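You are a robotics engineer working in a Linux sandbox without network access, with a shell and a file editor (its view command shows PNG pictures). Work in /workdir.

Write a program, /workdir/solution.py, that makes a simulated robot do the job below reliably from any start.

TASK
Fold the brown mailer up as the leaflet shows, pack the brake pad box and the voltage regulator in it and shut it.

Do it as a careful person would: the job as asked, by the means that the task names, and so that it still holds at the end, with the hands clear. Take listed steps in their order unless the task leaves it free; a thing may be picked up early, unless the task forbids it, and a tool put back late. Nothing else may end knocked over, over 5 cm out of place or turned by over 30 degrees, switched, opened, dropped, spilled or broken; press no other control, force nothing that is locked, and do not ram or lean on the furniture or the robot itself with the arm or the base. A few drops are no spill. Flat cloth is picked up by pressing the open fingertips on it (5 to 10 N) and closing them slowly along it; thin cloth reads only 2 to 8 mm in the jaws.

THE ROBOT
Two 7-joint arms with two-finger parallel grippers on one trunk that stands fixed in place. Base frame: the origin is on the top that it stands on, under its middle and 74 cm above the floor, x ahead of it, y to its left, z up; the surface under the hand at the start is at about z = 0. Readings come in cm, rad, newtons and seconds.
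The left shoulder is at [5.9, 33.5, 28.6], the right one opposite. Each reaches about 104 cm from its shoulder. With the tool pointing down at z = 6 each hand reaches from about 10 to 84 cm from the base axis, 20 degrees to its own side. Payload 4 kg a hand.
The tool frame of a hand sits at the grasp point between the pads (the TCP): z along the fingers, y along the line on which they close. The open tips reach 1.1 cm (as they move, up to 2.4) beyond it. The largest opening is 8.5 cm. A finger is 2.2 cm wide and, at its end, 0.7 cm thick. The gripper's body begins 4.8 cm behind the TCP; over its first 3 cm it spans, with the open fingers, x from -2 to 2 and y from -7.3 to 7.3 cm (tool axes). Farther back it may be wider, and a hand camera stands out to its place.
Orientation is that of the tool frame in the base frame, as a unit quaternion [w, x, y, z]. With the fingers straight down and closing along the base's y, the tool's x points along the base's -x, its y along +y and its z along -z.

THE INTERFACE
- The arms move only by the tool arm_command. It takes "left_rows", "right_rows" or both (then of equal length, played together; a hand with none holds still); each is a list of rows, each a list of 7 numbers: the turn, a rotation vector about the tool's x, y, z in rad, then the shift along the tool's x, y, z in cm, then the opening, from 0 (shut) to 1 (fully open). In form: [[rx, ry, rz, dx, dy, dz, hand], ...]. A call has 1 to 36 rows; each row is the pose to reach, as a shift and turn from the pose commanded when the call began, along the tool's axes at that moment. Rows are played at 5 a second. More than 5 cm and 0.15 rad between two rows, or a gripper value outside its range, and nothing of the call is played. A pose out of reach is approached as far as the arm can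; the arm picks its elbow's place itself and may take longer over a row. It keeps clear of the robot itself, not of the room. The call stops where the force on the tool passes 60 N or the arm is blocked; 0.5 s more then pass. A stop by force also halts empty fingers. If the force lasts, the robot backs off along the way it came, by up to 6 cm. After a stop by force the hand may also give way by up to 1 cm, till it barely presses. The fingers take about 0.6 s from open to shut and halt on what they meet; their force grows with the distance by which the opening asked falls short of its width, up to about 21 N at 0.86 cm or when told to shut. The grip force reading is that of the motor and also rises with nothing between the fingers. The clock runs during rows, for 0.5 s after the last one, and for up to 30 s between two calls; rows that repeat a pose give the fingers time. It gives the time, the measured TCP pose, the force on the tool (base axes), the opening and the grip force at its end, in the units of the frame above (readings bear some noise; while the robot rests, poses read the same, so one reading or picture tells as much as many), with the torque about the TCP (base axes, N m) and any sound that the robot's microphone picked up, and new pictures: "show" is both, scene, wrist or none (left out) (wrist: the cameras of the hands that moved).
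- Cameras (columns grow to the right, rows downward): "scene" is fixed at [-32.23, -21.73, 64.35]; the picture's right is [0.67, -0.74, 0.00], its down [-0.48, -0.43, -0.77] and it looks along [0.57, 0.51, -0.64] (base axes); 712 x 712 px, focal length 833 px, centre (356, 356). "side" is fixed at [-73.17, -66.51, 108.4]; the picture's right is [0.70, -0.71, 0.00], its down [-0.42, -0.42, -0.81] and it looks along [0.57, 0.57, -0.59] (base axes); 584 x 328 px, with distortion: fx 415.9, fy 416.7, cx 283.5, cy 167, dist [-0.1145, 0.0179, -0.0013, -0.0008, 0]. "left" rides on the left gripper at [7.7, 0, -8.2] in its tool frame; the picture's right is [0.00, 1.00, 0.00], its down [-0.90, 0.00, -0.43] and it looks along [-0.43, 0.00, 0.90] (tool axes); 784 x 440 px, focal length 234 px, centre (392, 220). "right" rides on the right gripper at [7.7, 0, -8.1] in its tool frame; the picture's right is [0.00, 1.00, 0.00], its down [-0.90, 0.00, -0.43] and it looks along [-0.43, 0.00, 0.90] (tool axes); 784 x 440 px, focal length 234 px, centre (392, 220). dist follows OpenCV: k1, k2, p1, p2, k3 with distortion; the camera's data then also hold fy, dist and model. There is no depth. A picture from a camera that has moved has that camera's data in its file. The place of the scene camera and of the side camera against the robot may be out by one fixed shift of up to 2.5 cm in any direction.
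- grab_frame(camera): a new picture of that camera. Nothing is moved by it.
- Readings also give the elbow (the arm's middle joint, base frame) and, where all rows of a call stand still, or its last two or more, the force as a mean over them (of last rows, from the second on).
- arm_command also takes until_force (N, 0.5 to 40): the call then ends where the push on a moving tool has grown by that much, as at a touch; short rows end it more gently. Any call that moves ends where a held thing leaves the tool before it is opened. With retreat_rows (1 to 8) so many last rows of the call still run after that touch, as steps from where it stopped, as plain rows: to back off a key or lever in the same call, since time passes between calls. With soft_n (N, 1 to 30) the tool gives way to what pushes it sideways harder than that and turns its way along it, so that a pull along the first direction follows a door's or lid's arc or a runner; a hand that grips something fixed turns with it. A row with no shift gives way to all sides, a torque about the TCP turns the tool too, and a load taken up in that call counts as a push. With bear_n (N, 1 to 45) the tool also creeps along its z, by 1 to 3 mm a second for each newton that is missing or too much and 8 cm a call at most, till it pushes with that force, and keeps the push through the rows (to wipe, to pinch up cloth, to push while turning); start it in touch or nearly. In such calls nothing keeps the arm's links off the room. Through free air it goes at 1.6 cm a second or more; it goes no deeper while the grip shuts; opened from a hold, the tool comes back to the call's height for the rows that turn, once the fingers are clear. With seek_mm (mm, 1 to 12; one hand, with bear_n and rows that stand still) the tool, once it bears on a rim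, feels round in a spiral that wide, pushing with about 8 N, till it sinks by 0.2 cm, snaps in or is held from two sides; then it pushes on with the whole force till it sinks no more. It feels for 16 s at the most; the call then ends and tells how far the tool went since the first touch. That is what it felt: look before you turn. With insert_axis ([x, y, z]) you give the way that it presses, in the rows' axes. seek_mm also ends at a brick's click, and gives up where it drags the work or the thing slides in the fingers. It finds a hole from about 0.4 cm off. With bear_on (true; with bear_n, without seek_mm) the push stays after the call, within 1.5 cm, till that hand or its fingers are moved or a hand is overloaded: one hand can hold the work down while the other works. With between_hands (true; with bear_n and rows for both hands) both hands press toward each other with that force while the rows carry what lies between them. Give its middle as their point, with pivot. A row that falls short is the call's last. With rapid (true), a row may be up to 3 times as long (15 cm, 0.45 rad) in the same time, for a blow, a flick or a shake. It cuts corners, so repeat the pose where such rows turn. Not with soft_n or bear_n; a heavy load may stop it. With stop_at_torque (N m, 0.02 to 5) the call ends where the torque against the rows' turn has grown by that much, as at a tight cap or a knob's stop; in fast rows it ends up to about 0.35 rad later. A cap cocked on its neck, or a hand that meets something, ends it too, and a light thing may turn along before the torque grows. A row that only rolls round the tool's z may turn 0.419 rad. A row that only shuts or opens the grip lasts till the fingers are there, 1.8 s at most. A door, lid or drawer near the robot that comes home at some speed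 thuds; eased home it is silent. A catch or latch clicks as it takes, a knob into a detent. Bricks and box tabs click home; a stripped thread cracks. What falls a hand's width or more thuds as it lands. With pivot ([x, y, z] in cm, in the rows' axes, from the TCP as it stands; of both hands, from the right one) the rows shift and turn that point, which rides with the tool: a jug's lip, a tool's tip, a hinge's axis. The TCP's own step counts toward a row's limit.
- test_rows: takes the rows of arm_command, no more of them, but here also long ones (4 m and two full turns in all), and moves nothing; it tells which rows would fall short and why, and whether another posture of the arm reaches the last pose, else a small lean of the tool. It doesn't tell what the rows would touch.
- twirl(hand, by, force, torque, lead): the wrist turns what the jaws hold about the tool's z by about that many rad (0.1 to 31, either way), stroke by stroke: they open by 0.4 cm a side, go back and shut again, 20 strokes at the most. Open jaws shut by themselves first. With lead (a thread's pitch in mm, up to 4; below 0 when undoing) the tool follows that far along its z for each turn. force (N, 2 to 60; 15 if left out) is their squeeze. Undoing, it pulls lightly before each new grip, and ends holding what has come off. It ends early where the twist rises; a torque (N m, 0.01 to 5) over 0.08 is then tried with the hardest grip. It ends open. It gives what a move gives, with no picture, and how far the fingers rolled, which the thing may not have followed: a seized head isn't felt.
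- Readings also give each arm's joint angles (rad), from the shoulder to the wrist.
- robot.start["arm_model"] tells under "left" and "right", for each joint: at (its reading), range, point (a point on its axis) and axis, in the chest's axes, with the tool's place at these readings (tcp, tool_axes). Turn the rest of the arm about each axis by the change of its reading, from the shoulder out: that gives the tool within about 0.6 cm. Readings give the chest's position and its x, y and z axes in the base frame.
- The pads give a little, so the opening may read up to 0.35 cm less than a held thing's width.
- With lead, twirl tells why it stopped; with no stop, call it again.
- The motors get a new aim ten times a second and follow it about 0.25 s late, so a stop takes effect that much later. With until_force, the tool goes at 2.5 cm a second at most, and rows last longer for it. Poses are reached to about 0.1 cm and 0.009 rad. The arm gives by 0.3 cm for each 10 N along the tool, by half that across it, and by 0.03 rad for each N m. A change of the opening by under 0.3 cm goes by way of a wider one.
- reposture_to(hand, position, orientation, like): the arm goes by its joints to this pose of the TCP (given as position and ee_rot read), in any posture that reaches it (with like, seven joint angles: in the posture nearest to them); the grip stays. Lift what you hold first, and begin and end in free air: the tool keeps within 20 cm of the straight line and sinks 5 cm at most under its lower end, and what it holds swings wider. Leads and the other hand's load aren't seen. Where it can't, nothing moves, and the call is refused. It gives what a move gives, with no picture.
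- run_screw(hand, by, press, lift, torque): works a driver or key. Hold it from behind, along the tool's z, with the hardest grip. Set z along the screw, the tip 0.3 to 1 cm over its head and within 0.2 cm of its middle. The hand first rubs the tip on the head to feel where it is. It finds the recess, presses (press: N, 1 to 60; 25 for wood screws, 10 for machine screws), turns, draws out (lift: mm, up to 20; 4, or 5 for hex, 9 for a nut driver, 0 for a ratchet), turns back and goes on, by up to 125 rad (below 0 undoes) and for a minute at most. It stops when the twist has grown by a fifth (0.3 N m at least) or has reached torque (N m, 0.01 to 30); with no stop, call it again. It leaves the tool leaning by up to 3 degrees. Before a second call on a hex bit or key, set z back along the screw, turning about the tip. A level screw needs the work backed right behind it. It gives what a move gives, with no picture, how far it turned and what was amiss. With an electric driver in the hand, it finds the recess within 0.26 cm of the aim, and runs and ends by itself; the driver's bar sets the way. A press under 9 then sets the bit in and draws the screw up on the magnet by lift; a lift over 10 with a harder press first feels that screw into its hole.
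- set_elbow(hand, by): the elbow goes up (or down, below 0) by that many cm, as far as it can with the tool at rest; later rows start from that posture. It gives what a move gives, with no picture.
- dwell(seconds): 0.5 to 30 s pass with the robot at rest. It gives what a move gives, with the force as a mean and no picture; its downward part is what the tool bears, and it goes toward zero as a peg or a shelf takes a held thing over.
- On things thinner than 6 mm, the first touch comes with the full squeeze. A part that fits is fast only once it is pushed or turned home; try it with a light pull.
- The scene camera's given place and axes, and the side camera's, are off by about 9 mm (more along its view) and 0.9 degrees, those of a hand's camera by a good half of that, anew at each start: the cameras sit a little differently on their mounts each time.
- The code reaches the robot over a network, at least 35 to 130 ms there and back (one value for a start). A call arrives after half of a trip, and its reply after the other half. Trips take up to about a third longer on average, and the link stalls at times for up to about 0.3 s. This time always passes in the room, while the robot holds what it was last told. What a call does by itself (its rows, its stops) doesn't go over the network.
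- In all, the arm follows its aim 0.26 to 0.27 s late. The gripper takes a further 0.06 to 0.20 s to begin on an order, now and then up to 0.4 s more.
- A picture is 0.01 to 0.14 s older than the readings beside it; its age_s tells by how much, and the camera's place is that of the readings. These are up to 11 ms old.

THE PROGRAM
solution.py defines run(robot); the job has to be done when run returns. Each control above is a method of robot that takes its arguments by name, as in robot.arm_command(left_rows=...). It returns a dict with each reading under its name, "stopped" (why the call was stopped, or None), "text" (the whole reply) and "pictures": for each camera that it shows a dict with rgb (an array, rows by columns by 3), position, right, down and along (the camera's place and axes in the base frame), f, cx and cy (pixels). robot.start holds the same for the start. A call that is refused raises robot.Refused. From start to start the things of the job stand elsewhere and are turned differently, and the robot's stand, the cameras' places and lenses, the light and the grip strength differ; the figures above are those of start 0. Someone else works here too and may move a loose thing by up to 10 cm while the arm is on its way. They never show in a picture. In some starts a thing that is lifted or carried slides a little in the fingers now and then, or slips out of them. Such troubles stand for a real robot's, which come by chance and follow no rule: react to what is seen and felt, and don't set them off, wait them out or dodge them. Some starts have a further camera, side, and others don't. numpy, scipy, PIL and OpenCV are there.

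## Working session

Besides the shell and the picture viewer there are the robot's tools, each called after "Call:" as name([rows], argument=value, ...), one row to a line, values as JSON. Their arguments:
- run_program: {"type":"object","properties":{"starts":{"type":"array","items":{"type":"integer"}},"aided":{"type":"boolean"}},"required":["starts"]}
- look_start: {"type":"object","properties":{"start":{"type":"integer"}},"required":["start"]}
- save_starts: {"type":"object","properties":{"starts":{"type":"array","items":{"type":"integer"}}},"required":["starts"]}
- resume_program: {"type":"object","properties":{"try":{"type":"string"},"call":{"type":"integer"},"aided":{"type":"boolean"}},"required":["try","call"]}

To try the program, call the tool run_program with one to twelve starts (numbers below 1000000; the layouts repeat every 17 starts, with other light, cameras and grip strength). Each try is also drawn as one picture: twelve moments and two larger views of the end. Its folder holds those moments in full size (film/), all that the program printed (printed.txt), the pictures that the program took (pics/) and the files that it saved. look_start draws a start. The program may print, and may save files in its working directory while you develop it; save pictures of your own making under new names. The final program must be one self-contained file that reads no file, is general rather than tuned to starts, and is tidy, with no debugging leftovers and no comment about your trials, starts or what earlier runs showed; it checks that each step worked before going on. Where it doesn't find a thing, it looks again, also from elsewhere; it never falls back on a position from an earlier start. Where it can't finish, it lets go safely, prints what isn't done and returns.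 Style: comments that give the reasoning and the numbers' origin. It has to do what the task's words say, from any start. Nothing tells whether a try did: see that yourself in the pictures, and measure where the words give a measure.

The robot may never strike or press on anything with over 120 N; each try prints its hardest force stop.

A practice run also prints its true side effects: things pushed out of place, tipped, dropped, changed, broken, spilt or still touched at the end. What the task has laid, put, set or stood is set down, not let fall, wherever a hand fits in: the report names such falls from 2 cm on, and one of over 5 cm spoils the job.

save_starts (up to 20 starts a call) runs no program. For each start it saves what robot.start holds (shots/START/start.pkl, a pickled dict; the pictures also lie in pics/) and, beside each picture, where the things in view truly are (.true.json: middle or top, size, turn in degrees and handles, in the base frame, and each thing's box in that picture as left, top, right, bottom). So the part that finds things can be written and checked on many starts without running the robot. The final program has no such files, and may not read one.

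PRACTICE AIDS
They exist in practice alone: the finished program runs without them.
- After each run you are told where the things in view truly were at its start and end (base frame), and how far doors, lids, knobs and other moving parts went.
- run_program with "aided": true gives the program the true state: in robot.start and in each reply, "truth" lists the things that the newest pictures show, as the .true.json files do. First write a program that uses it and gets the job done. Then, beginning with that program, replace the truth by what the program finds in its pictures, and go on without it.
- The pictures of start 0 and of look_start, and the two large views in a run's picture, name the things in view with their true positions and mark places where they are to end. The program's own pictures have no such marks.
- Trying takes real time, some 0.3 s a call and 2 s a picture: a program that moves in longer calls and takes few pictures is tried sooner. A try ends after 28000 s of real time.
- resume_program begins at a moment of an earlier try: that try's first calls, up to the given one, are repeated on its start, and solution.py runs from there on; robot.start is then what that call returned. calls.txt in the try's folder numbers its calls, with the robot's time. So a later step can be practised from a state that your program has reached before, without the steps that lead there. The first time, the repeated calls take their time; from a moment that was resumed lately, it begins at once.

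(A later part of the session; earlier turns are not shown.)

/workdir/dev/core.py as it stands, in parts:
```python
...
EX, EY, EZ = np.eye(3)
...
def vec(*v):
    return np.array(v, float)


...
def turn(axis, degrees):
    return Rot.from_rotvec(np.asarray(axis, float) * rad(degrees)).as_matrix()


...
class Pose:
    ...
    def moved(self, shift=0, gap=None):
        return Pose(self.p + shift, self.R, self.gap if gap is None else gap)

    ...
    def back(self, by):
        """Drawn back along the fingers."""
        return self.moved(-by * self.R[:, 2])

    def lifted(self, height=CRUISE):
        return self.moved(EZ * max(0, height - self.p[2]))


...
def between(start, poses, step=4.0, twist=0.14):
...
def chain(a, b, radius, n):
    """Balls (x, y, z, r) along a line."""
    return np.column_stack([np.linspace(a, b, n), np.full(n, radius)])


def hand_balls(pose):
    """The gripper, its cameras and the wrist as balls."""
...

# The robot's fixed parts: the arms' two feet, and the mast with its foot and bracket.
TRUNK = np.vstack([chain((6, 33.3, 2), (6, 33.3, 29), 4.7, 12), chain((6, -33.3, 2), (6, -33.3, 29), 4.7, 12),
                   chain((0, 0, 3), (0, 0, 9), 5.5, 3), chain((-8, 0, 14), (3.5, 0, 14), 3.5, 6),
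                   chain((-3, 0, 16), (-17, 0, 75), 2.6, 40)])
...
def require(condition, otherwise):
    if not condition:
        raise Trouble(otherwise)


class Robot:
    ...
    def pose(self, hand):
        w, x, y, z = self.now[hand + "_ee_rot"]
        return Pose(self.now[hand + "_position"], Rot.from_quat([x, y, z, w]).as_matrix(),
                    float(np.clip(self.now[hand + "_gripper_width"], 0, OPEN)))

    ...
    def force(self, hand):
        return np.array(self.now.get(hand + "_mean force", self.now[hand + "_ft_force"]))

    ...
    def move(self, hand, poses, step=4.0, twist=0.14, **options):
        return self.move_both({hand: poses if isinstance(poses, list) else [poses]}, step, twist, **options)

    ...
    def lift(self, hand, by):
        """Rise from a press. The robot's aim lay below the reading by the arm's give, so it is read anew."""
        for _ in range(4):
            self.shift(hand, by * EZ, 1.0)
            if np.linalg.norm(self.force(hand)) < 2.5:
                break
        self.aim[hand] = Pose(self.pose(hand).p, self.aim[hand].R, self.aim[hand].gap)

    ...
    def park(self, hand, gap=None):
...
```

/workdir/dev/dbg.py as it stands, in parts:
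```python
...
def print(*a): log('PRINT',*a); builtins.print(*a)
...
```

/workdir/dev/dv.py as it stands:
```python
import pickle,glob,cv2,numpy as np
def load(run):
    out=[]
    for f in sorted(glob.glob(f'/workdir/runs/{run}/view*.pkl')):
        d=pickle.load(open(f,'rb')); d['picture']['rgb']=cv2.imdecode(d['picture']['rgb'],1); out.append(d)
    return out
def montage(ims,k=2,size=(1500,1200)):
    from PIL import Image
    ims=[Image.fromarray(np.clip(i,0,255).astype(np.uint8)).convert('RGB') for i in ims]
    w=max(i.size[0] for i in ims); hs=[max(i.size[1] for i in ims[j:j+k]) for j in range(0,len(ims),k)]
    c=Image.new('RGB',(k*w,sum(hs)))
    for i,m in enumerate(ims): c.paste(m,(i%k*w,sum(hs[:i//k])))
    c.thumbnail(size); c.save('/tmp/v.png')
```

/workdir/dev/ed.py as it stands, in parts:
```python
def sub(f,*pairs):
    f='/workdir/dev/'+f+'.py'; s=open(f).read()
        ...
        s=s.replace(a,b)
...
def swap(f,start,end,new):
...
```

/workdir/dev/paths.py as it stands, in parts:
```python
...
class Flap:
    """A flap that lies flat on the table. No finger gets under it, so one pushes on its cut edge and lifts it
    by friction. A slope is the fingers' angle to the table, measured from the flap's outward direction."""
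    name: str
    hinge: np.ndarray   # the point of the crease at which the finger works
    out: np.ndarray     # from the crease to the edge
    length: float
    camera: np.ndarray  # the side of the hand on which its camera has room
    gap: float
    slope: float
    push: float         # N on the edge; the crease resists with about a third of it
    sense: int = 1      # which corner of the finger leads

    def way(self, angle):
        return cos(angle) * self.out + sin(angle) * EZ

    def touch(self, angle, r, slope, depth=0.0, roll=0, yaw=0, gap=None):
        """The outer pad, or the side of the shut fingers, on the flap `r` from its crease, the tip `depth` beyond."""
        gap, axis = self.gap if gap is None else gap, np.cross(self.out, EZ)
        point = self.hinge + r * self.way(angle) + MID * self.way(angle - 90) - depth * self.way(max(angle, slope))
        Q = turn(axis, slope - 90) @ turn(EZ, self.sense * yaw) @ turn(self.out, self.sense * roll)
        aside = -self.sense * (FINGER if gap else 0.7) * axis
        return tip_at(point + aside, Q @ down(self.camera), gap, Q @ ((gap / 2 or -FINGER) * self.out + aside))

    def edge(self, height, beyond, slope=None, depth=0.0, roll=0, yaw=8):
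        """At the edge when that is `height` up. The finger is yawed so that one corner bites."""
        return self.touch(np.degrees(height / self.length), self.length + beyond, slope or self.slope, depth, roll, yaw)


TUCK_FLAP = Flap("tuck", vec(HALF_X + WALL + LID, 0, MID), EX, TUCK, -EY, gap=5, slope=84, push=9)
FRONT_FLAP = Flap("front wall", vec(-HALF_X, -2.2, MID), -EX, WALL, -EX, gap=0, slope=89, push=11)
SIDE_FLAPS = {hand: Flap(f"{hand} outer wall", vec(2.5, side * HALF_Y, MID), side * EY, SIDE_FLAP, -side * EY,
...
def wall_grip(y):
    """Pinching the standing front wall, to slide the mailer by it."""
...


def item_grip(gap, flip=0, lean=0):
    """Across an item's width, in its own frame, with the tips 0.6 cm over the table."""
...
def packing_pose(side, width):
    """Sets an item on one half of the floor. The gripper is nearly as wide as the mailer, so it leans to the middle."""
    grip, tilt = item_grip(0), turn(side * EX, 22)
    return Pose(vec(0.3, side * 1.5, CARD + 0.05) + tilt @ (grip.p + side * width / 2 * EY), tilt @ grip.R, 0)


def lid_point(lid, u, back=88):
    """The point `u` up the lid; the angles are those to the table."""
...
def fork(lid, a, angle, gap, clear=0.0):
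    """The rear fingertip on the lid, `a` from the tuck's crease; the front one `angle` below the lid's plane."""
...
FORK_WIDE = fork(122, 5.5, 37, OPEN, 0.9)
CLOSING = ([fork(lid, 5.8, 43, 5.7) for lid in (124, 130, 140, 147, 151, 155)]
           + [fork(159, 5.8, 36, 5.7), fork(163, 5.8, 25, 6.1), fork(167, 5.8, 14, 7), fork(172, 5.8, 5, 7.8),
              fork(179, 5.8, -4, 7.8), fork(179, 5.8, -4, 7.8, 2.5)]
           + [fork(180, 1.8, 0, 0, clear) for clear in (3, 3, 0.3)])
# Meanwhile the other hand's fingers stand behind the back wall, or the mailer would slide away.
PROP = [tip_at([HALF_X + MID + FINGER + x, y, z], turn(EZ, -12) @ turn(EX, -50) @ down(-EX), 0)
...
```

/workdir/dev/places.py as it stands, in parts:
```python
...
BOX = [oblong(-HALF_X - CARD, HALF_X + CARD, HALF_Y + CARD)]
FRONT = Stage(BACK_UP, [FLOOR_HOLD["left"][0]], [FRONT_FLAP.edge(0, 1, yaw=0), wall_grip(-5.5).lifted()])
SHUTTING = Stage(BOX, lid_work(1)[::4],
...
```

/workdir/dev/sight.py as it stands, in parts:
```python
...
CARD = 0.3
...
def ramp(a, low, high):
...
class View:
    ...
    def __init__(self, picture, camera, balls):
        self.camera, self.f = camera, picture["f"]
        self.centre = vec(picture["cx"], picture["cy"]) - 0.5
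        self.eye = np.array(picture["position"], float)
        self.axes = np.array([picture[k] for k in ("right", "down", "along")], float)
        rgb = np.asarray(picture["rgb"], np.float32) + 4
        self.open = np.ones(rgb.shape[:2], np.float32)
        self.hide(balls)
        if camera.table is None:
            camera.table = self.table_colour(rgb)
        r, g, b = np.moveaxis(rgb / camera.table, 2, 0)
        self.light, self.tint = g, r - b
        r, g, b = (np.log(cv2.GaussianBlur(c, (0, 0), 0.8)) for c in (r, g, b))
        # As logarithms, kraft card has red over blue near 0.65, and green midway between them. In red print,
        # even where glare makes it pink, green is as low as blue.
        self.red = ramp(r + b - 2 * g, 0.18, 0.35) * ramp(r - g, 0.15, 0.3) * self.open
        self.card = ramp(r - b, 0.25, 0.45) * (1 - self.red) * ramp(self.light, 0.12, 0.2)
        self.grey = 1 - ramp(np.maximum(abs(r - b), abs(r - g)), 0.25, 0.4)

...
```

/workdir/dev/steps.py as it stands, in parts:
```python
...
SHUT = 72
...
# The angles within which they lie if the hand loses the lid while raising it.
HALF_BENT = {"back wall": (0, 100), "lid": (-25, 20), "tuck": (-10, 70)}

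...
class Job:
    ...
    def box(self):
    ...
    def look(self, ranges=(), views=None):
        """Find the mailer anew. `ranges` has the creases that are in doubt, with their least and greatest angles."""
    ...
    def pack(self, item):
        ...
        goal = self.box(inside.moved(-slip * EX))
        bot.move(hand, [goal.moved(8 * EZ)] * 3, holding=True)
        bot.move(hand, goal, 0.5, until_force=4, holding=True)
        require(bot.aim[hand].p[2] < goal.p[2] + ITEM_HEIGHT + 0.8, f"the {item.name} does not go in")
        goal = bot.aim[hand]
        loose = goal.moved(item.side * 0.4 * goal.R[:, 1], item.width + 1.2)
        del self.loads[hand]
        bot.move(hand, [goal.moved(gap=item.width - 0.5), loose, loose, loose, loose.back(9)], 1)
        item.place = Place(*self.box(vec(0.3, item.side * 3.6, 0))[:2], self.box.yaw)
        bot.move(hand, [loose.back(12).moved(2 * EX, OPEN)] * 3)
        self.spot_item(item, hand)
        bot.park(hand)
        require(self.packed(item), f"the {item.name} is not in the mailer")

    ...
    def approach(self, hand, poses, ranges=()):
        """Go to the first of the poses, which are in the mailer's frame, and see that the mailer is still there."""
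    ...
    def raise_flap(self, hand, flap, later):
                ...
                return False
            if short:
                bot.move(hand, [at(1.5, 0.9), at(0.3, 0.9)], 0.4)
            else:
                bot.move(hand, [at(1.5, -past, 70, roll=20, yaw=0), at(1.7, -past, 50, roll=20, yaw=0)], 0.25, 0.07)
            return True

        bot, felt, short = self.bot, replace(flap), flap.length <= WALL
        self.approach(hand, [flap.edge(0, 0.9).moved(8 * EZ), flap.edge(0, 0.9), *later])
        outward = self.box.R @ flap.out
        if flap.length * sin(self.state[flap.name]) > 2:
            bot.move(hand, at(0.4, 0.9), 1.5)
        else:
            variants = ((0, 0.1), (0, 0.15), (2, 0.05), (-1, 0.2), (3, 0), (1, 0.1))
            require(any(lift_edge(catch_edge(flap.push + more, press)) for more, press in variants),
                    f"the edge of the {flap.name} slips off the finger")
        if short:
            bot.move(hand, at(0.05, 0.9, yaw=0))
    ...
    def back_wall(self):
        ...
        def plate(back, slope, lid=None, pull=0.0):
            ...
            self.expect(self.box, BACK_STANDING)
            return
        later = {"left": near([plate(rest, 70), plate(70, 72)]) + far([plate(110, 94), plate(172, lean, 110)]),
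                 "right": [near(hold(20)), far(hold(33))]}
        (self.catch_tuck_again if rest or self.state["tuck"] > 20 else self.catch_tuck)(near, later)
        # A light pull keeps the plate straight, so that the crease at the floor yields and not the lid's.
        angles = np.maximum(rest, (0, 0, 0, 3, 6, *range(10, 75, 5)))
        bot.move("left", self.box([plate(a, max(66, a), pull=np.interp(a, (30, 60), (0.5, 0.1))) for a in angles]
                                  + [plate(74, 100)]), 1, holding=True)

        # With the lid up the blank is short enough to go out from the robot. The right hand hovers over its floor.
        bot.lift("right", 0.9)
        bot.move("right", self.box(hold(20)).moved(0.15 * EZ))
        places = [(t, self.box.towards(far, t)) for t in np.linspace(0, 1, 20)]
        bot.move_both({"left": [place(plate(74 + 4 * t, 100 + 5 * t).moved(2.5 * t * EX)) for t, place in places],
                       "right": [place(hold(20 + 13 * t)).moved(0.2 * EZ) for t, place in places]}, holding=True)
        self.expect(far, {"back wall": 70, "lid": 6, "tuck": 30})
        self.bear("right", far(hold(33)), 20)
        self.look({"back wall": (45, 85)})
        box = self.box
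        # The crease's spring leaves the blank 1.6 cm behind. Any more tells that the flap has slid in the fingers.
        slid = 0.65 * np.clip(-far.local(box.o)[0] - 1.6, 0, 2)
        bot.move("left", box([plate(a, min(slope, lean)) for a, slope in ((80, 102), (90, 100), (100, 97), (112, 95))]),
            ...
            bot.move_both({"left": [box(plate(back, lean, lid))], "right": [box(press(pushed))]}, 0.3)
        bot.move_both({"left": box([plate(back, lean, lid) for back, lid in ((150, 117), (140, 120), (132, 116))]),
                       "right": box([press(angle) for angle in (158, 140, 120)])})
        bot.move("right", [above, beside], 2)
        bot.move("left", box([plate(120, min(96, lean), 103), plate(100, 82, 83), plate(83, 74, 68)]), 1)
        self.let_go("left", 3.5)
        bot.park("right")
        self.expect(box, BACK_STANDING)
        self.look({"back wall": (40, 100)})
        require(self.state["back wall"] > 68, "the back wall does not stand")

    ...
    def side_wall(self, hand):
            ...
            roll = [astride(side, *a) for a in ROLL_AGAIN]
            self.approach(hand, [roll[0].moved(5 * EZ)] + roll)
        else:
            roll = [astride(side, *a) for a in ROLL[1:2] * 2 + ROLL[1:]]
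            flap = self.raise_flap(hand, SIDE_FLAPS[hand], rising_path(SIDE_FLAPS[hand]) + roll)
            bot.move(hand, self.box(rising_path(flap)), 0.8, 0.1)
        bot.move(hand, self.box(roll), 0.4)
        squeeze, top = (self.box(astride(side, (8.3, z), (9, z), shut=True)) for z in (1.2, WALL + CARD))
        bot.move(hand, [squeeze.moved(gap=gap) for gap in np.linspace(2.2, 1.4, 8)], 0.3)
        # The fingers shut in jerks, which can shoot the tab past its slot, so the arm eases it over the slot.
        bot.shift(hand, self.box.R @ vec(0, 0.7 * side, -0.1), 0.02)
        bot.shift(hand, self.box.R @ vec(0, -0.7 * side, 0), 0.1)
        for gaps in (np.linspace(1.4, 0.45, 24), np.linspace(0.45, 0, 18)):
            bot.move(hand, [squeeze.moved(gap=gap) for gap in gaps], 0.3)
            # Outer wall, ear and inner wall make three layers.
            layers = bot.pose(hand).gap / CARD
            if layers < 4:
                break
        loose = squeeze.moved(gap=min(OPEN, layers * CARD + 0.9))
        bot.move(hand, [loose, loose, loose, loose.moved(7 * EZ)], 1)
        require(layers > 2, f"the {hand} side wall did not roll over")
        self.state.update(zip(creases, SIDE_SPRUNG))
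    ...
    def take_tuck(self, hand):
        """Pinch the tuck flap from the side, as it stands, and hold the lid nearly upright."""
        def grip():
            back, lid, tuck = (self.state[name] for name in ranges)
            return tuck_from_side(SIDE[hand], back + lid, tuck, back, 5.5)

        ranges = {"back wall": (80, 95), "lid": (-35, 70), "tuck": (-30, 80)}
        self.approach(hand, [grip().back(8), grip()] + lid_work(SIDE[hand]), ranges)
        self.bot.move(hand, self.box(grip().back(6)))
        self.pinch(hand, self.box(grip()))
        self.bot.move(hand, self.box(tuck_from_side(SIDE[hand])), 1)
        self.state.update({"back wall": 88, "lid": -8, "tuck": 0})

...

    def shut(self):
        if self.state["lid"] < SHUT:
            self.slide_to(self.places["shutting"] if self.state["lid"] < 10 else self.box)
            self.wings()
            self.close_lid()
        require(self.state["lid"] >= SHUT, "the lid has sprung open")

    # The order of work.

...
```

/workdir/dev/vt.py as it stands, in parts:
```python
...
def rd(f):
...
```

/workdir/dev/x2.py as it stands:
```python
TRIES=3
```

```bash
cd /workdir/dev && cat > /tmp/c.py <<'E'
exec(open('/workdir/dev/vt.py').read())
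def pp(side,width,edge,t):
    grip, tilt = item_grip(0), turn(side * EX, t)
    return Pose(vec(0.3, side * edge, CARD + 0.05) + tilt @ (grip.p + side * width / 2 * EY), tilt @ grip.R, width)
for edge,t in ((1.5,22),(0.8,22),(0.8,19),(0.8,17),(0.7,18),(0.6,16)):
    p=pp(1,4.8,edge,t); out=[]
    for q in (p,p.moved(.4*p.R[:,1],6.0)):
        b=np.vstack([hand_balls(q.back(k)) for k in (0,1,2,4)]+[hand_balls(p.moved(k*EZ)) for k in (1,2,4)])
        for s in (1,-1):
            d=np.hypot(np.maximum(0,7.95-s*b[:,1]),np.maximum(0,b[:,2]-6.6))-b[:,3]; out.append(round(d.min(),2))
    print(edge,t,*out)
E
python3 /tmp/c.py; grep -h 'LOOK.* L=[789][0-9] ' ../runs/05[0-9]*/log.txt | sed 's/  */ /g' | cut -c1-60; cat t6.py
```

```text
1.5 22 0.91 1.95 0.67 2.2
0.8 22 1.57 1.32 1.12 1.59
0.8 19 1.15 1.84 0.62 2.12
0.8 17 0.89 2.2 0.29 2.47
0.7 18 1.12 1.94 0.53 2.22
0.6 16 0.96 2.21 0.28 2.45
 431 LOOK q[0.81] 28.1 18.0 -0 L=81 ERR -0.03 0.05 0.29 L-10
 445 LOOK q[0.89] 28.2 17.9 -0 L=94 T=86 ERR 0.05 0.02 0.18 
 461 LOOK q[0.88] 28.2 17.9 -0 L=99 T=85 ERR 0.06 0.03 0.15 
 362 LOOK q[0.88] 28.4 18.1 -1 L=96 ERR 0.09 0.15 -0.34 L+5 
 387 LOOK q[0.86] 28.3 18.2 -2 L=87 ERR 0.03 0.27 -0.34 L-4 
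 429 LOOK q[0.87] 28.9 18.2 -1 L=87 ERR 0.04 0.15 0.05 L-4 r
 465 LOOK q[0.82] 29.0 17.9 1 L=81 ERR 0.15 0.14 0.09 L-11 l
 386 LOOK q[0.91] 28.3 17.8 -0 L=93 ERR 0.05 0.04 0.09 rW-11
 392 LOOK q[0.88] 24.2 18.9 0 L=90 ERR 0.01 -0.08 0.24 lW-11
 406 LOOK q[0.88] 24.8 18.9 -0 L=90 ERR -0.01 0.20 -0.20 rW-
 423 LOOK q[0.93] 24.3 18.9 -1 L=92 ERR 0.00 0.11 -0.18 lW-1
 427 LOOK q[0.75] 25.0 18.8 1 L=89 ERR -0.13 -0.17 0.33 rW-1
 448 LOOK q[0.89] 24.2 19.6 0 L=83 ERR -0.03 0.22 -0.18 L-8 
 419 LOOK q[0.9] 24.4 18.9 -0 L=92 ERR -0.03 0.18 -0.42 lW-1
 450 LOOK q[0.9] 25.1 19.3 1 L=90 ERR 0.04 0.22 0.17 
 472 LOOK q[0.93] 25.3 19.3 1 L=91 ERR 0.13 0.06 0.03 lW-11 
 470 LOOK q[0.89] 24.7 19.1 -0 L=83 ERR 0.08 0.11 0.37 L-9 l
 423 LOOK q[0.9] 24.7 19.5 1 L=84 ERR 0.01 0.06 -0.06 L-8 lW
 437 LOOK q[0.88] 24.5 19.3 -0 L=90 ERR 0.08 -0.03 0.05 rW-1
 424 LOOK q[0.9] 24.9 19.0 1 L=92 ERR 0.05 -0.02 0.15 
 425 LOOK q[0.88] 24.7 19.1 -1 L=90 ERR -0.03 0.04 -0.32 lW-
 523 LOOK q[0.95] 24.4 19.0 1 L=87 ERR -0.01 -0.01 0.05 L-5 
 431 LOOK q[0.88] 24.9 19.2 -0 L=78 ERR 0.17 0.33 0.13 T-11 
 444 LOOK q[0.91] 24.2 19.2 -0 L=92 ERR -0.03 0.16 -0.27 lW-
 401 LOOK q[0.92] 24.2 19.1 1 L=85 ERR 0.05 -0.02 0.14 L-7 l
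 398 LOOK q[0.86] 24.7 19.5 0 L=82 ERR 0.01 0.32 0.05 L-10 l
 439 LOOK q[0.92] 24.5 19.2 0 L=90 ERR -0.02 0.01 -0.07 lW-1
 445 LOOK q[0.93] 24.5 18.8 0 L=91 ERR 0.01 0.03 0.03 lW-11
exec(open('/workdir/dev/vt.py').read())
import types
F=lambda P:f'({P.x:.0f} {P.y:.0f} {P.yaw:.0f})'
def job(f):
    d,V=rd(f); s=int(f.split('start')[1].split('/')[0])
    J=Job(types.SimpleNamespace(start=pickle.load(open(f'/workdir/shots/{s%17}/start.pkl','rb'))))
    J.state=dict.fromkeys(CREASES,0.); J.state.update({k:d['truth'][k] for k in('x','y','yaw')}); lf=find_stand(V[1:],J.box.y)[1]
    if 'errors' in d:
        for v,e in zip(V,d['errors']): v.camera.error=e
    else:
        cams=[V[0].camera,V[1].camera,V[-1].camera]
        for k,v in enumerate(V): v.camera=cams[0 if k==0 else 2 if k>=len(V)-2 else 1]
        fit_outline(V,J.state,{'x':.1,'y':.1,'yaw':.2},cams)
    for i in J.items: q=d['things'][i.name]; i.place=Place(*q['centre'][:2],q['yaw'])
    J.stands=[lf,Place(32.75,{0:-47,4:-47,2:-22}.get(s%17,-52)+1,0)]; J.site=Site(V,J.stands,J.box(lying())+[i.place(ITEM) for i in J.items],J.bot.arm)
    pp=J.site.item_spot; J.costs=[]
    def p2(*a): o=pp(*a); J.costs.append('%.0f'%o[0]); return o
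    J.site.item_spot=p2
    J.plan(); return s,J
if __name__=='__main__':
  for f in sorted(sum([glob.glob(f'/workdir/runs/{r}/survey*.pkl') for r in sys.argv[1:]],[])):
    s,J=job(f); _,c,k=J.site.best_place(J.box,CATCHING,swing=20)
    print(s,F(J.box),F(c),k,'|',*dict.fromkeys(map(F,J.places.values())),J.dodge,*[F(i.place)+J.fetching_hand(i)[0]+F(i.spot)+i.hand[0] for i in J.items],*J.costs)
```

```bash
cd /workdir/dev && mkdir -p bak59 && cp core.py sight.py paths.py places.py steps.py bak59/ && cat ed.py && cat > /tmp/e.py <<'E'
from ed import *
sub('sight','''        # As logarithms, kraft card has red over blue near 0.65, and green midway between them. In red print,
        # even where glare makes it pink, green is as low as blue.
''','''        # As logarithms, kraft card has red over blue from 0.6 in shade to 0.3 in bright light, and green midway
        # between them. In red print, even where glare makes it pink, green is as low as blue.
        warmth = r - b + 0.14 * np.minimum(np.exp(g), 1.6)
''','ramp(r - b, 0.25, 0.45) * (1 - self.red)','ramp(warmth, 0.36, 0.52) * (1 - self.red)')
sub('paths','''    """Sets an item on one half of the floor. The gripper is nearly as wide as the mailer, so it leans to the middle."""
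    grip, tilt = item_grip(0), turn(side * EX, 22)
    return Pose(vec(0.3, side * 1.5, CARD + 0.05) + tilt @ (grip.p + side * width / 2 * EY), tilt @ grip.R, 0)
''','''    """Sets an item on one half of the floor. The gripper is nearly as wide as the mailer, so it leans to the middle.
    The items lie just a leaning finger apart, as the lid's wings come down 6.5 cm from the middle."""
    grip, tilt = item_grip(0), turn(side * EX, 21)
    inner_edge = vec(0.3, 0.7 if side > 0 else -1.3, CARD + 0.05)
    return Pose(inner_edge + tilt @ (grip.p + side * width / 2 * EY), tilt @ grip.R, 0)
''','fork(lid, 5.8, 43, 5.7)','fork(lid, 5.8, 43, 5.85)','fork(159, 5.8, 36, 5.7)','fork(159, 5.8, 36, 5.85)',
'''           + [fork(180, 1.8, 0, 0, clear) for clear in (3, 3, 0.3)])
''','''           + [LID_TOP.moved(height * EZ) for height in (3, 3, 0.3)])
''','CLOSING = (','LID_TOP = fork(180, 1.8, 0, 0)\nCLOSING = (')
sub('core','if np.linalg.norm(self.force(hand)) < 2.5:','if self.force(hand)[2] < 2.5:',
'''# The robot's fixed parts: the arms' two feet, and the mast with its foot and bracket.
TRUNK = np.vstack([chain((6, 33.3, 2), (6, 33.3, 29), 4.7, 12), chain((6, -33.3, 2), (6, -33.3, 29), 4.7, 12),
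''','''# The robot's fixed parts: the arms' feet and shoulders, and the mast with its foot and bracket.
TRUNK = np.vstack([chain((6, 33.3, 2), (6, 33.3, 29), 4.7, 12), chain((6, -33.3, 2), (6, -33.3, 29), 4.7, 12),
                   chain((6, 33.3, 26), (6, 33.3, 34), 6.8, 3), chain((6, -33.3, 26), (6, -33.3, 34), 6.8, 3),
''')
sub('steps','"lid": (-25, 20), "tuck": (-10, 70)}','"lid": (-25, 45), "tuck": (-10, 70)}',
'item.side * 3.6, 0','item.side * 3.2, 0',
'''                 1, holding=True)

        # Past upright''','''                 1, holding=True)
        # A pull tells that the crease hangs in the air, and the floor would swing away as soon as it is let go.
        while bot.force("left")[2] < -2.5 and slid > -1.5:
            slid -= 0.2
            bot.move("left", [box(plate(112, min(95, lean)))] * 4)

        # Past upright''',
'''self.look({"back wall": (40, 100)})
        require(self.state["back wall"] > 68,''','''self.look({"back wall": (30, 100), "lid": (-25, 45)})
        require(self.state["back wall"] > 68,''',
'''        ranges = {"back wall": (80, 95), "lid": (-35, 70), "tuck": (-30, 80)}
''','''        ranges = {"back wall": (80, 95), **{name: self.state[name] + vec(-20, 20) for name in ("lid", "tuck")}}
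''',
'''        require(self.state["lid"] >= SHUT, "the lid has sprung open")
''','''        require(self.state["lid"] >= SHUT, "the lid has sprung open")
        require(self.feel_lid() < 0.6, "the lid does not lie flat")
''',
'''    def shut(self):
''','''    def feel_lid(self):
        """Pictures don't tell the last few degrees, so a fingertip feels how far the lid stands up, and presses it."""
        bot = self.bot
        self.approach("right", [LID_TOP.moved(6 * EZ), LID_TOP])
        bot.move("right", self.box(LID_TOP.moved(-EZ)), 0.2, until_force=2)
        height = bot.pose("right").p[2] - LID_TOP.p[2]
        bot.move("right", [bot.aim["right"]] * 8, bear_n=10)
        bot.lift("right", 4)
        bot.park("right")
        return height

    def shut(self):
''')
swap('steps','        bot.move(hand, [squeeze.moved(gap=gap) for gap in np.linspace(2.2, 1.4, 8)], 0.3)','            bot.move(hand, [squeeze.moved(gap=gap) for gap in gaps], 0.3)',
'''        bot.move(hand, [squeeze.moved(gap=gap) for gap in np.linspace(2.2, 1.8, 5)], 0.3)
        # The creases' spring drops the tab into its slot, but not while a pad's friction holds it up. The slot has
        # 1 mm of play, so the inner finger nudges the wall on by half of that at a time and backs off in between.
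        nudges = [y - back for y in np.arange(0.1, 1, 0.05) for back in 3 * [0] + 3 * [0.45]]
        bot.move(hand, [squeeze.moved(self.box.R @ (side * y * EY), 1.8) for y in nudges])
        for gaps in (np.linspace(1.8, 0.45, 24), np.linspace(0.45, 0, 18)):
''')
E
PYTHONPATH=. python3 /tmp/e.py; grep -n -A12 'nudges = ' steps.py; cat t9.py | head -30
```

```text
def sub(f,*pairs):
    f='/workdir/dev/'+f+'.py'; s=open(f).read()
    for a,b in zip(pairs[::2],pairs[1::2]):
        assert s.count(a)==1,(s.count(a),a)
        s=s.replace(a,b)
    open(f,'w').write(s)
def swap(f,start,end,new):
    f='/workdir/dev/'+f+'.py'; s=open(f).read(); a=s.index(start); b=s.index(end,a+1) if end else len(s)
    open(f,'w').write(s[:a]+new+s[b:])
590:        nudges = [y - back for y in np.arange(0.1, 1, 0.05) for back in 3 * [0] + 3 * [0.45]]
591-        bot.move(hand, [squeeze.moved(self.box.R @ (side * y * EY), 1.8) for y in nudges])
592-        for gaps in (np.linspace(1.8, 0.45, 24), np.linspace(0.45, 0, 18)):
593-            bot.move(hand, [squeeze.moved(gap=gap) for gap in gaps], 0.3)
594-            # Outer wall, ear and inner wall make three layers.
595-            layers = bot.pose(hand).gap / CARD
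596-            if layers < 4:
597-                break
598-        loose = squeeze.moved(gap=min(OPEN, layers * CARD + 0.9))
599-        bot.move(hand, [loose, loose, loose, loose.moved(7 * EZ)], 1)
600-        require(layers > 2, f"the {hand} side wall did not roll over")
601-        self.state.update(zip(creases, SIDE_SPRUNG))
602-        require(layers < 4, f"the {hand} side wall has jammed")
exec(open('/workdir/dev/vt.py').read())
ims=[]
for r in ('052_start18','052_start15','050_start10','050_start2'):
    d,V=rd(r+'/survey'); pts=grid((20,62),(-80,70),.2,0)
    white=np.max([v.plan(ramp(v.light,1.15,1.45)*v.grey,pts) for v in V[1:]],0)
    ims.append(np.hstack([cv2.cvtColor(np.uint8(white[::-1,::-1]*255),cv2.COLOR_GRAY2BGR),cv2.resize(overlay(V[3])[...,::-1],(374,210))]))
cv2.imwrite('/tmp/v.png',np.vstack(ims))
```

```bash
cd /workdir/dev && cat > t14.py <<'E'
# replay looks: t14.py GLOB [all]
exec(open('/workdir/dev/vt.py').read())
import types
_f=fit_outline; Q=[]
def fit_outline(*a): o=_f(*a); Q.append(o[1]); return o
R=[]
for f in sorted(glob.glob(f'/workdir/runs/{sys.argv[1]}/look*.pkl')):
    n=int(f[-8:-4]); l=[l for l in open(f[:-12]+'log.txt') if l.startswith(f'  {n} LOOK')]
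    if not l: continue
    m=re.search(r'q(\[.*?\]).* ERR (\S+) (\S+) (\S+)(.*)',l[0]); q0=max(eval(m[1]))
    if q0>.75 and '=' not in l[0] and n%4: continue
    d,V=rd(f); J=types.SimpleNamespace(state=dict(d['state'])); Q.clear()
    try: Job.look(J,d['ranges'],V)
    except Trouble: pass
    t=d['truth']; e=[J.state[k]-t[k] for k in 'xy']; R.append((q0,max(Q),float(m[2]),e[0],float(m[3]),e[1]))
    A={k:round(J.state[k]-t[k]) for k in d['ranges'] if abs(J.state[k]-t[k])>7}
    if q0<.55 or max(Q)<.6 or A or max(map(abs,e))>.45: print(f[14:-4],q0,round(max(Q),2),m[2],m[3],np.round(e,2),A)
R=np.array(R); print(len(R),R.mean(0).round(3),R.std(0).round(3))
E
(python3 t14.py '059_start3[3-9]' > /tmp/o1 &  python3 t14.py '059_start[124]*' > /tmp/o2; wait; cat /tmp/o1 /tmp/o2)
```

```text
059_start33/look0126 0.52 0.54 0.04 -0.43 [ 0.03 -0.44] {}
059_start33/look0297 0.86 0.88 0.00 -0.07 [-0.   -0.04] {'left wall top': 17, 'left inner wall': -16}
059_start33/look0338 0.87 0.88 -0.02 -0.07 [-0.02 -0.06] {'left wall top': 18, 'left inner wall': -17}
059_start34/look0128 0.9 0.93 0.10 0.28 [0.09 0.28] {'back wall': -47}
059_start35/look0118 0.37 0.52 0.16 -0.08 [ 0.04 -0.25] {}
059_start37/look0401 0.92 0.91 0.05 -0.02 [ 0.05 -0.02] {'lid': -8}
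059_start38/look0154 0.69 0.71 -0.06 -0.10 [-0.07 -0.1 ] {'back wall': 36}
059_start38/look0230 0.56 0.59 -0.05 -0.03 [-0.05 -0.04] {}
059_start38/look0251 0.69 0.69 -0.07 0.04 [-0.07  0.03] {'right back ear': -50}
059_start38/look0265 0.56 0.57 -0.11 -0.02 [-0.11 -0.03] {}
059_start38/look0286 0.69 0.7 -0.08 0.04 [-0.08  0.01] {'right back ear': -54}
059_start38/look0300 0.55 0.59 -0.11 -0.02 [-0.11 -0.03] {}
059_start39/look0095 0.47 0.53 0.25 -0.04 [ 0.22 -0.01] {}
059_start39/look0398 0.86 0.85 0.01 0.32 [0.01 0.32] {'lid': -10}
83 [ 0.77   0.816  0.01   0.008  0.001 -0.001] [0.129 0.122 0.1   0.099 0.162 0.165]
059_start19/look0126 0.49 0.49 -0.15 -0.18 [-0.16 -0.17] {}
059_start2/look0132 0.36 0.46 -0.07 -0.06 [-0.08 -0.12] {}
059_start42/look0193 0.64 0.82 0.20 0.46 [0.23 0.46] {}
059_start42/look0238 0.47 0.62 0.14 0.20 [0.37 0.14] {}
059_start42/look0249 0.52 0.74 0.28 0.07 [0.31 0.06] {}
059_start42/look0261 0.54 0.8 0.18 0.28 [0.33 0.17] {}
059_start42/look0293 0.48 0.76 -0.04 -0.03 [0.19 0.12] {}
059_start42/look0302 0.49 0.66 -0.05 -0.25 [-0.04 -0.25] {}
059_start42/look0356 0.46 0.88 0.28 0.28 [0.32 0.28] {}
059_start42/look0375 0.54 0.89 0.21 0.29 [0.27 0.32] {}
059_start42/look0388 0.5 0.85 0.12 0.27 [0.14 0.23] {}
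059_start42/look0406 0.51 0.84 0.12 0.34 [0.2  0.25] {}
059_start42/look0412 0.44 0.9 0.10 0.26 [0.19 0.25] {}
059_start42/look0428 0.48 0.83 0.12 0.34 [0.2  0.27] {}
059_start42/look0434 0.46 0.93 0.21 0.24 [0.21 0.25] {}
68 [0.69  0.831 0.049 0.066 0.063 0.061] [0.144 0.097 0.114 0.135 0.173 0.164]
```

```bash
cd /workdir/dev && ./L s34 128:128 | cut -c1-150; cat t12.py | head -20; (python3 t12.py '059_*' > /tmp/o1 2>&1 & python3 t6.py '059_*' 057_start32 057_start27 > /tmp/o2 2>&1; wait; cat /tmp/o1 /tmp/o2)
```

```text
== 059_start34
 128 LOOK q[0.9] 27.6 17.7 -1 B=85 ERR 0.10 0.28 -1.05 B-47
STEP 128 fold up the front wall 348.7 776
exec(open('/workdir/dev/vt.py').read())
for f in sorted(sum([glob.glob(f'/workdir/runs/{r}/survey*.pkl') for r in sys.argv[1:]],[])):
    d=pickle.load(open(f,'rb')); V=[]
    for s in d['views']:
        c=Camera(1,1); c.table=s['cam']['table']; V.append(View(dict(s['picture'],rgb=cv2.imdecode(s['picture']['rgb'],1)),c,s['balls']))
    t=d['truth']; close=[v for v in V if v.f<400]; scene=[v for v in V if v.f>400][-1]
    flat=dict(dict.fromkeys(CREASES,0.),x=16,y=30,yaw=0); doubt = {"x": 3, "y": 3, "yaw": 10}; t0=time.time()
    r=search_place([scene],flat,(14,36),60)
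    a=search_place(close, flat, (14, 36), 60); b,q=fit_outline(close, search_place(close, a, (3, 3), 8), doubt)
    c,q2=fit_outline([scene], search_place([scene], b, (6, 6), 3), doubt)
    print(f[14:-15],*[[round(float(s[k]-t[k]),1) for k in('x','y','yaw')] for s in(r,a,b,c)],round(q,2),round(q2,2),round(time.time()-t0))
059_start19 [1.8, 0.2, -0.8] [-0.2, 0.2, -0.8] [-0.2, -0.0, 1.6] [0.7, 1.2, -0.2] 0.39 0.9 3
059_start2 [3.8, -1.8, -0.8] [-0.2, 0.2, -0.8] [-0.0, -0.0, -0.1] [2.6, -0.6, -0.2] 0.6 0.28 3
059_start33 [-0.2, 0.2, -2.3] [-0.2, 0.2, -2.3] [0.3, -0.3, -0.3] [-0.4, -0.9, -0.4] 0.67 1.0 2
059_start34 [0.5, 2.0, -2.8] [0.5, 0.0, -2.8] [-0.0, 0.2, 0.4] [-0.2, 0.9, -0.9] 0.59 0.99 3
059_start35 [-0.2, -0.8, 1.2] [-0.2, -0.8, 1.2] [0.3, 0.3, -0.0] [-0.3, -0.5, -0.3] 0.38 0.46 2
059_start36 [-0.2, -1.8, -0.8] [-0.2, 0.2, -0.8] [-0.7, 0.2, 1.4] [0.0, -1.5, -0.9] 0.41 0.67 2
059_start37 [-0.1, -0.5, -1.0] [-0.1, -0.5, -1.0] [0.1, 0.1, 0.1] [-0.1, 0.2, 0.4] 0.32 0.97 2
059_start38 [0.3, -0.7, -2.1] [0.3, 1.3, -2.1] [-0.0, 0.3, 0.1] [-0.4, -1.2, -0.1] 0.51 0.97 2
059_start39 [0.5, 0.0, 1.2] [0.5, 0.0, 1.2] [0.3, 0.2, 0.3] [-0.9, 0.3, 0.0] 0.42 0.89 2
059_start40 [1.2, 0.3, -0.4] [1.2, 0.3, -0.4] [0.3, 0.1, -1.1] [1.0, -0.0, 0.6] 0.28 0.84 2
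059_start41 [1.0, 1.4, -3.0] [1.0, 1.4, -3.0] [0.1, -0.4, 0.2] [-0.3, 0.1, 0.1] 0.59 0.82 2
059_start42 [2.2, 3.1, 1.6] [0.2, -0.9, 1.6] [-0.2, -0.5, 0.5] [1.5, 3.9, -2.4] 0.47 0.45 2
27 (12 16 17) (8 16 17) 0 | (11 18 0) (28 18 0) (29 18 5) (24 19 0) 0 (30 -3 85)r(35 -22 0)r (25 42 49)l(35 -12 0)r 5 26 0 81
32 (10 16 8) (7 16 8) 0 | (11 18 0) (28 18 0) (24 19 0) 0 (24 -5 -17)r(34 -22 0)r (21 40 -83)l(34 -12 0)r 3 26 0 130
19 (16 54 5) (10 53 5) 1 | (20 36 55) (32 36 5) (34 30 10) (33 32 -10) (32 32 5) (30 27 -10) (30 29 -10) 1 (30 29 98)r(31 4 5)r (29 73 155)l(39 71 155)l 62 380 293 34
2 (16 54 5) (11 52 5) 1 | (20 36 50) (32 34 5) (35 32 5) (33 32 -10) (31 32 0) (30 27 -10) (30 29 -10) 1 (30 29 98)r(31 4 5)r (29 73 155)l(39 71 155)l 43 390 254 34
33 (8 16 14) (8 16 14) 0 | (11 18 0) (28 18 0) (29 16 5) (24 19 0) 0 (27 -2 12)r(35 -22 0)r (22 37 -36)l(35 -12 0)r 7 28 -0 288
34 (8 16 15) (8 16 15) 0 | (11 18 0) (28 18 0) (24 19 0) 0 (32 4 8)r(31 -20 0)r (26 47 -15)l(34 -12 0)r 20 32 0 24
35 (14 13 11) (9 13 11) 0 | (11 18 0) (28 18 0) (24 19 0) 0 (29 -4 -26)r(34 -22 0)r (32 39 150)l(34 -12 0)r 3 24 0 139
36 (16 54 5) (10 51 5) 1 | (20 36 55) (32 36 5) (35 30 5) (33 32 -10) (32 32 5) (28 29 -15) 1 (30 29 98)r(31 4 5)r (29 73 155)l(39 71 155)l 60 391 290 34
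37 (14 16 -19) (14 16 -19) 0 | (11 18 0) (28 18 0) (24 19 0) 0 (20 -4 72)r(34 -22 0)r (41 39 47)l(34 -12 0)r 3 29 0 28
38 (10 17 -2) (10 17 -2) 0 | (11 18 0) (28 18 0) (24 19 0) 0 (33 -4 -15)r(31 -20 0)r (19 45 132)l(34 -12 0)r 20 24 0 36
39 (6 18 3) (6 18 3) 0 | (11 18 0) (28 18 0) (24 19 0) 0 (22 -6 5)r(34 -22 0)r (23 37 -102)l(34 -12 0)r 3 25 0 176
40 (13 16 4) (9 17 4) 0 | (11 18 0) (28 18 0) (24 19 0) 0 (31 -2 -40)r(34 -22 0)r (19 42 27)l(34 -12 0)r 3 27 0 119
41 (9 15 -1) (9 15 -1) 0 | (11 18 0) (28 18 0) (24 19 0) 0 (27 -3 -22)r(34 -22 0)r (27 44 151)l(34 -12 0)r 3 26 0 55
42 (10 17 26) (10 17 26) 0 | (11 18 0) (28 18 0) (24 19 0) 0 (32 -1 85)r(34 -22 0)r (31 38 -52)l(34 -12 0)r 3 24 0 213
```

```bash
cd /workdir/dev && cat > /tmp/e.py <<'E'
from ed import *
sub('steps','''        self.approach(hand, [flap.edge(0, 0.9).moved(8 * EZ), flap.edge(0, 0.9), *later])
''','''        self.approach(hand, [flap.hover(), flap.edge(0, 0.9), *later])
''')
sub('paths','''    sense: int = 1      # which corner of the finger leads
''','''    sense: int = 1      # which corner of the finger leads
    detour: float = 0   # how far to the left of the edge the hand comes down
''','''self.length + beyond, slope or self.slope, depth, roll, yaw)
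''','''self.length + beyond, slope or self.slope, depth, roll, yaw)

    def hover(self):
        return self.edge(0, 0.9).moved(vec(0, self.detour, 8))
''','slope=89, push=11)','slope=89, push=11, detour=-6)')
sub('places','[FRONT_FLAP.edge(0, 1, yaw=0), wall_grip(-5.5).lifted()])','\n              [FRONT_FLAP.edge(0, 1, yaw=0), FRONT_FLAP.hover().lifted(), wall_grip(-5.5).lifted()])')
E
PYTHONPATH=. python3 /tmp/e.py; cat mock.py; python3 mock.py 059_start19 2>&1 | grep -v 'catch_edge\|lift_edge\|table\|IK 0\.' | cut -c1-170
```

```text
"""Offline dry run: python3 mock.py RUN : IK room and clearances."""
__name__='x'; exec(open('/workdir/dev/t6.py').read()); import inspect
def hand(g):
    S=[]; t=tip_length(g)
    def seg(n,a,b,r,k):
        for p in np.linspace(a,b,k): S.append((n,p[0],p[1],-p[2],r))
    for s in (1,-1):
        for x in (-.7,.7):
            seg('finger',(x,s*(g/2+.4),-t+.4),(x,s*(g/2+.8),-t+3.4),.42,5)
            seg('link',(x,s*(g/2+2.3),-t+4),(x,s*(5.4+.13*g),6+.13*g),.85,5)
            seg('link',(1.7*x,s*(g/2+.8),-t+4.8),(1.7*x,s*1.3,7.5),.75,4)
            seg('link',(x,s*(5.4+.13*g),6+.13*g),(x,s*3.2,8),.85,3)
        seg('vision',(5,s*3,15.4),(6.7,s*3.1,15.4),1.5,2); seg('vision',(5,s,15.4),(6.7,s,15.4),1.5,2)
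        seg('block',(-4.3,s*.9,8.6),(-4.3,s*.9,11.4),1.15,3)
    seg('camera',(8.6,0,9.4),(8.6,0,9.4),1.9,1); seg('camera',(4,0,11.5),(7,0,10.3),.9,3)
    seg('body',(0,0,11),(0,0,27),3.9,7)
    return [s[0] for s in S],np.array([s[1:] for s in S])
class Mock:
    class Refused(Exception): pass
    def __init__(s,n,stands=()):
        s.start=pickle.load(open(f'/workdir/shots/{n}/start.pkl','rb')); s.stands=stands; st=s.start
        s.arm={h:Arm(st['arm_model'][h],st['chest position']) for h in ('left','right')}
        s.q={h:np.array(st[h+'_joint angles']) for h in s.arm}; s.p={}; s.t=0; s.calls=0
        for h in s.arm:
            w,x,y,z=st[h+'_ee_rot']; s.p[h]=Pose(st[h+'_position'],Rot.from_quat([x,y,z,w]).as_matrix(),8.5)
        F=[('mastfoot',(0,0,z),5.5) for z in (3,6,9)]+[('bracket',(x,0,14),3.5) for x in (-8,-4,0,3.5)]+[('mast',p,2.6) for p in np.linspace((-3,0,16),(-17,0,75),20)]
        F+=[('base',(6,y,z),4.7) for y in (33.3,-33.3) for z in range(2,30,3)]
        s.fn=[f[0] for f in F]; s.F=np.array([[*f[1],f[2]] for f in F]); s.worst={}; s.held={}
    def body(s,h):
        n,S=hand(s.p[h].gap); S[:,:3]=S[:,:3]@s.p[h].R.T+s.p[h].p
        P=s.arm[h].forward(s.q[h][None])[2][0]
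        A=np.c_[np.linspace(P[5],P[3],8),np.full(8,4.8)]
        return n+['forearm']*8,np.vstack([S,A])
    def note(s,k,d,lim,txt=''):
        if d<lim and d<s.worst.get(k,(99,))[0]: s.worst[k]=(d,txt)
    def check(s,moved):
        B={h:s.body(h) for h in s.arm}
        (a,A),(b,C)=B['left'],B['right']
        D=cdist(A[:,:3],C[:,:3])-A[:,3:]-C[:,3]; i,j=np.unravel_index(D.argmin(),D.shape); s.note('hands',D[i,j],1.5,a[i]+'/'+b[j])
        for h in moved:
            n,A=B[h]; k=np.array([x!='finger' for x in n]); at=str(s.p[h].p.round())
            z=np.where(k,A[:,2]-A[:,3],9); s.note(h+' table',z.min(),1.3,n[z.argmin()]+at)
            for S in s.stands:
                x,y,z=S.local(A[:,:3]).T; d=np.max([z*.469-(x-.5)*.883,abs(y)-21,z-27],0)-A[:,3]; s.note(h+' stand',d.min(),.5,n[d.argmin()]+at)
            d=66-A[:,0]-A[:,3]; s.note(h+' wall',d.min(),1,n[d.argmin()]+at)
            D=cdist(A[:,:3],s.F[:,:3])-A[:,3:]-s.F[:,3]; i,j=np.unravel_index(D.argmin(),D.shape); s.note(h+' robot',D[i,j],2,n[i]+'/'+s.fn[j]+at)
    def reply(s,stopped=None):
        s.calls+=1
        if s.worst:
            st=[f'{f.function}:{f.lineno}' for f in inspect.stack() if f.filename in('steps.py','core.py') and f.function not in('move','move_both','shift','play')]
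            print(s.calls,'<'.join(st[:3]),'|','; '.join(f'{k} {v[0]:.2f} {v[1]}' for k,v in s.worst.items())); s.worst={}
        r=dict(s.start,stopped=stopped,time=round(s.t,1),text='')
        for h in s.arm:
            x,y,z,w=Rot.from_matrix(s.p[h].R).as_quat()
            r.update({h+'_position':s.p[h].p.tolist(),h+'_ee_rot':[w,x,y,z],h+'_gripper_width':max(s.held.get(h,.27),s.p[h].gap),h+'_joint angles':s.q[h].tolist(),h+'_ft_force':[0,0,0]})
        return r
    def arm_command(s,left_rows=None,right_rows=None,until_force=None,bear_n=None,**o):
        rows={h:r for h,r in (('left',left_rows),('right',right_rows)) if r}; a=dict(s.p); n=len(next(iter(rows.values())))
        for i in range(n):
            for h,R in rows.items():
                r=R[i]; p=s.p[h]=Pose(a[h].p+a[h].R@r[3:6],a[h].R@Rot.from_rotvec(r[:3]).as_matrix(),r[6]*8.5)
                q,miss=s.arm[h].solve(s.q[h][None],p.p,p.R,4); s.q[h]=q[0]; L=s.arm[h].limits
                s.note(h+' IK',(np.minimum(q[0]-L[:,0],L[:,1]-q[0])*[1,1,1,3,1,1,1]).min()-20*miss[0],.12,str(q[0].round(1))+str(p.p.round()))
            s.check(rows); s.t+=.2
        s.t+=.7
        return s.reply()
    def reposture_to(s,hand,position,orientation,like):
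        w,x,y,z=orientation; s.p[hand]=Pose(position,Rot.from_quat([x,y,z,w]).as_matrix(),s.p[hand].gap); s.q[hand]=np.array(like); s.check([hand]); s.t+=5
        return s.reply()
    def grab_frame(s,camera): return s.reply()
    def dwell(s,seconds): return s.reply()

f=sorted(glob.glob(f'/workdir/runs/{sys.argv[1]}/survey*.pkl'))[-1]; n,J=job(f)
m=Mock(n%17,J.stands); J.bot.io=m; J.bot.now=m.reply()
print(F(J.box),{k:F(v) for k,v in J.places.items()},*[F(i.place)+J.fetching_hand(i)[0]+F(i.spot)+i.hand[0] for i in J.items])
def require(*a): pass
Job.view=Job.look=lambda *a:None
def spot(self,item,hand): m.held={hand:item.width}
Job.spot_item=spot; Job.seat=lambda *a:0
for h in HANDS: J.bot.park(h)
for name,step,_ in J.steps()[1:]:
    print('--',name); m.held={}; step()
print('calls',m.calls,'time',round(m.t))
(16 54 5) {'lifting': '(20 36 55)', 'doubling': '(32 36 5)', 'front': '(34 30 10)', 'right ears': '(33 32 -10)', 'left ears': '(32 32 5)', 'left wall': '(32 32 5)', 'righ
-- set the brake pad box aside
-- set the voltage regulator aside
-- fold up the back wall
27 travel:360<approach:300<drag_to:351 | right IK -8.57 [ 1.2  1.2  0.   0.1 -0.2  1.3 -2.7][29. 50. 24.]
98 raise_flap:433<catch_tuck:442<back_wall:488 | hands 1.09 camera/link
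120 back_wall:521 | right stand -0.70 camera[36. 33.  7.]
121 back_wall:523 | right stand -0.56 camera[36. 33.  7.]
122 back_wall:523 | right stand -0.04 camera[35. 33.  7.]
123 back_wall:523 | right stand 0.34 camera[34. 33.  4.]
124 back_wall:523 | right stand 0.04 camera[33. 33.  3.]
125 back_wall:523 | right stand -0.07 camera[33. 33.  3.]
126 back_wall:524 | right stand -0.83 camera[37. 33.  8.]
127 back_wall:526 | right stand -0.35 camera[38. 22. 11.]
-- fold up the front wall
207 front_wall:543 | hands 0.87 link/link
208 front_wall:545 | hands -1.59 link/link
209 front_wall:546 | hands -1.59 link/link
210 front_wall:547 | hands -1.15 vision/link
-- fold in the right front ear
213 park:320<release:327<slide_to:373 | left IK -0.11 [-1.1  0.2 -0.6  1.9  0.1  1.1  3.1][35. 54. 24.]
232 double_over:556<ear:568 | hands 1.22 vision/camera
233 double_over:558<ear:568 | hands 1.22 vision/camera
-- fold in the right back ear
237 travel:360<approach:300<ear:567 | right stand -0.56 body[40. 14.  9.]
238 approach:305<ear:567 | right stand -0.56 body[40. 14.  9.]
-- fold in the left front ear
-- fold in the left back ear
-- roll over the left side wall
348 park:320<side_wall:607 | left IK -0.06 [-1.3  0.4 -0.9  1.9  0.3  1.2  3.1][33. 53. 23.]
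-- roll over the right side wall
423 side_wall:584 | right stand 0.41 body[33. 13.  2.]
-- pack the brake pad box
-- pack the voltage regulator
-- shut the lid
492 double_over:555<wings:632<shut:680 | left stand 0.48 body[40. 42. 12.]
498 double_over:555<wings:638<shut:680 | right stand 0.06 link[34.  8. 12.]
512 close_lid:655<shut:681 | hands 1.24 link/link
513 close_lid:657<shut:681 | hands 1.28 link/link
calls 538 time 1486
```

```bash
cd /workdir/dev && ./B x2.py
```

```text
(no output)
```

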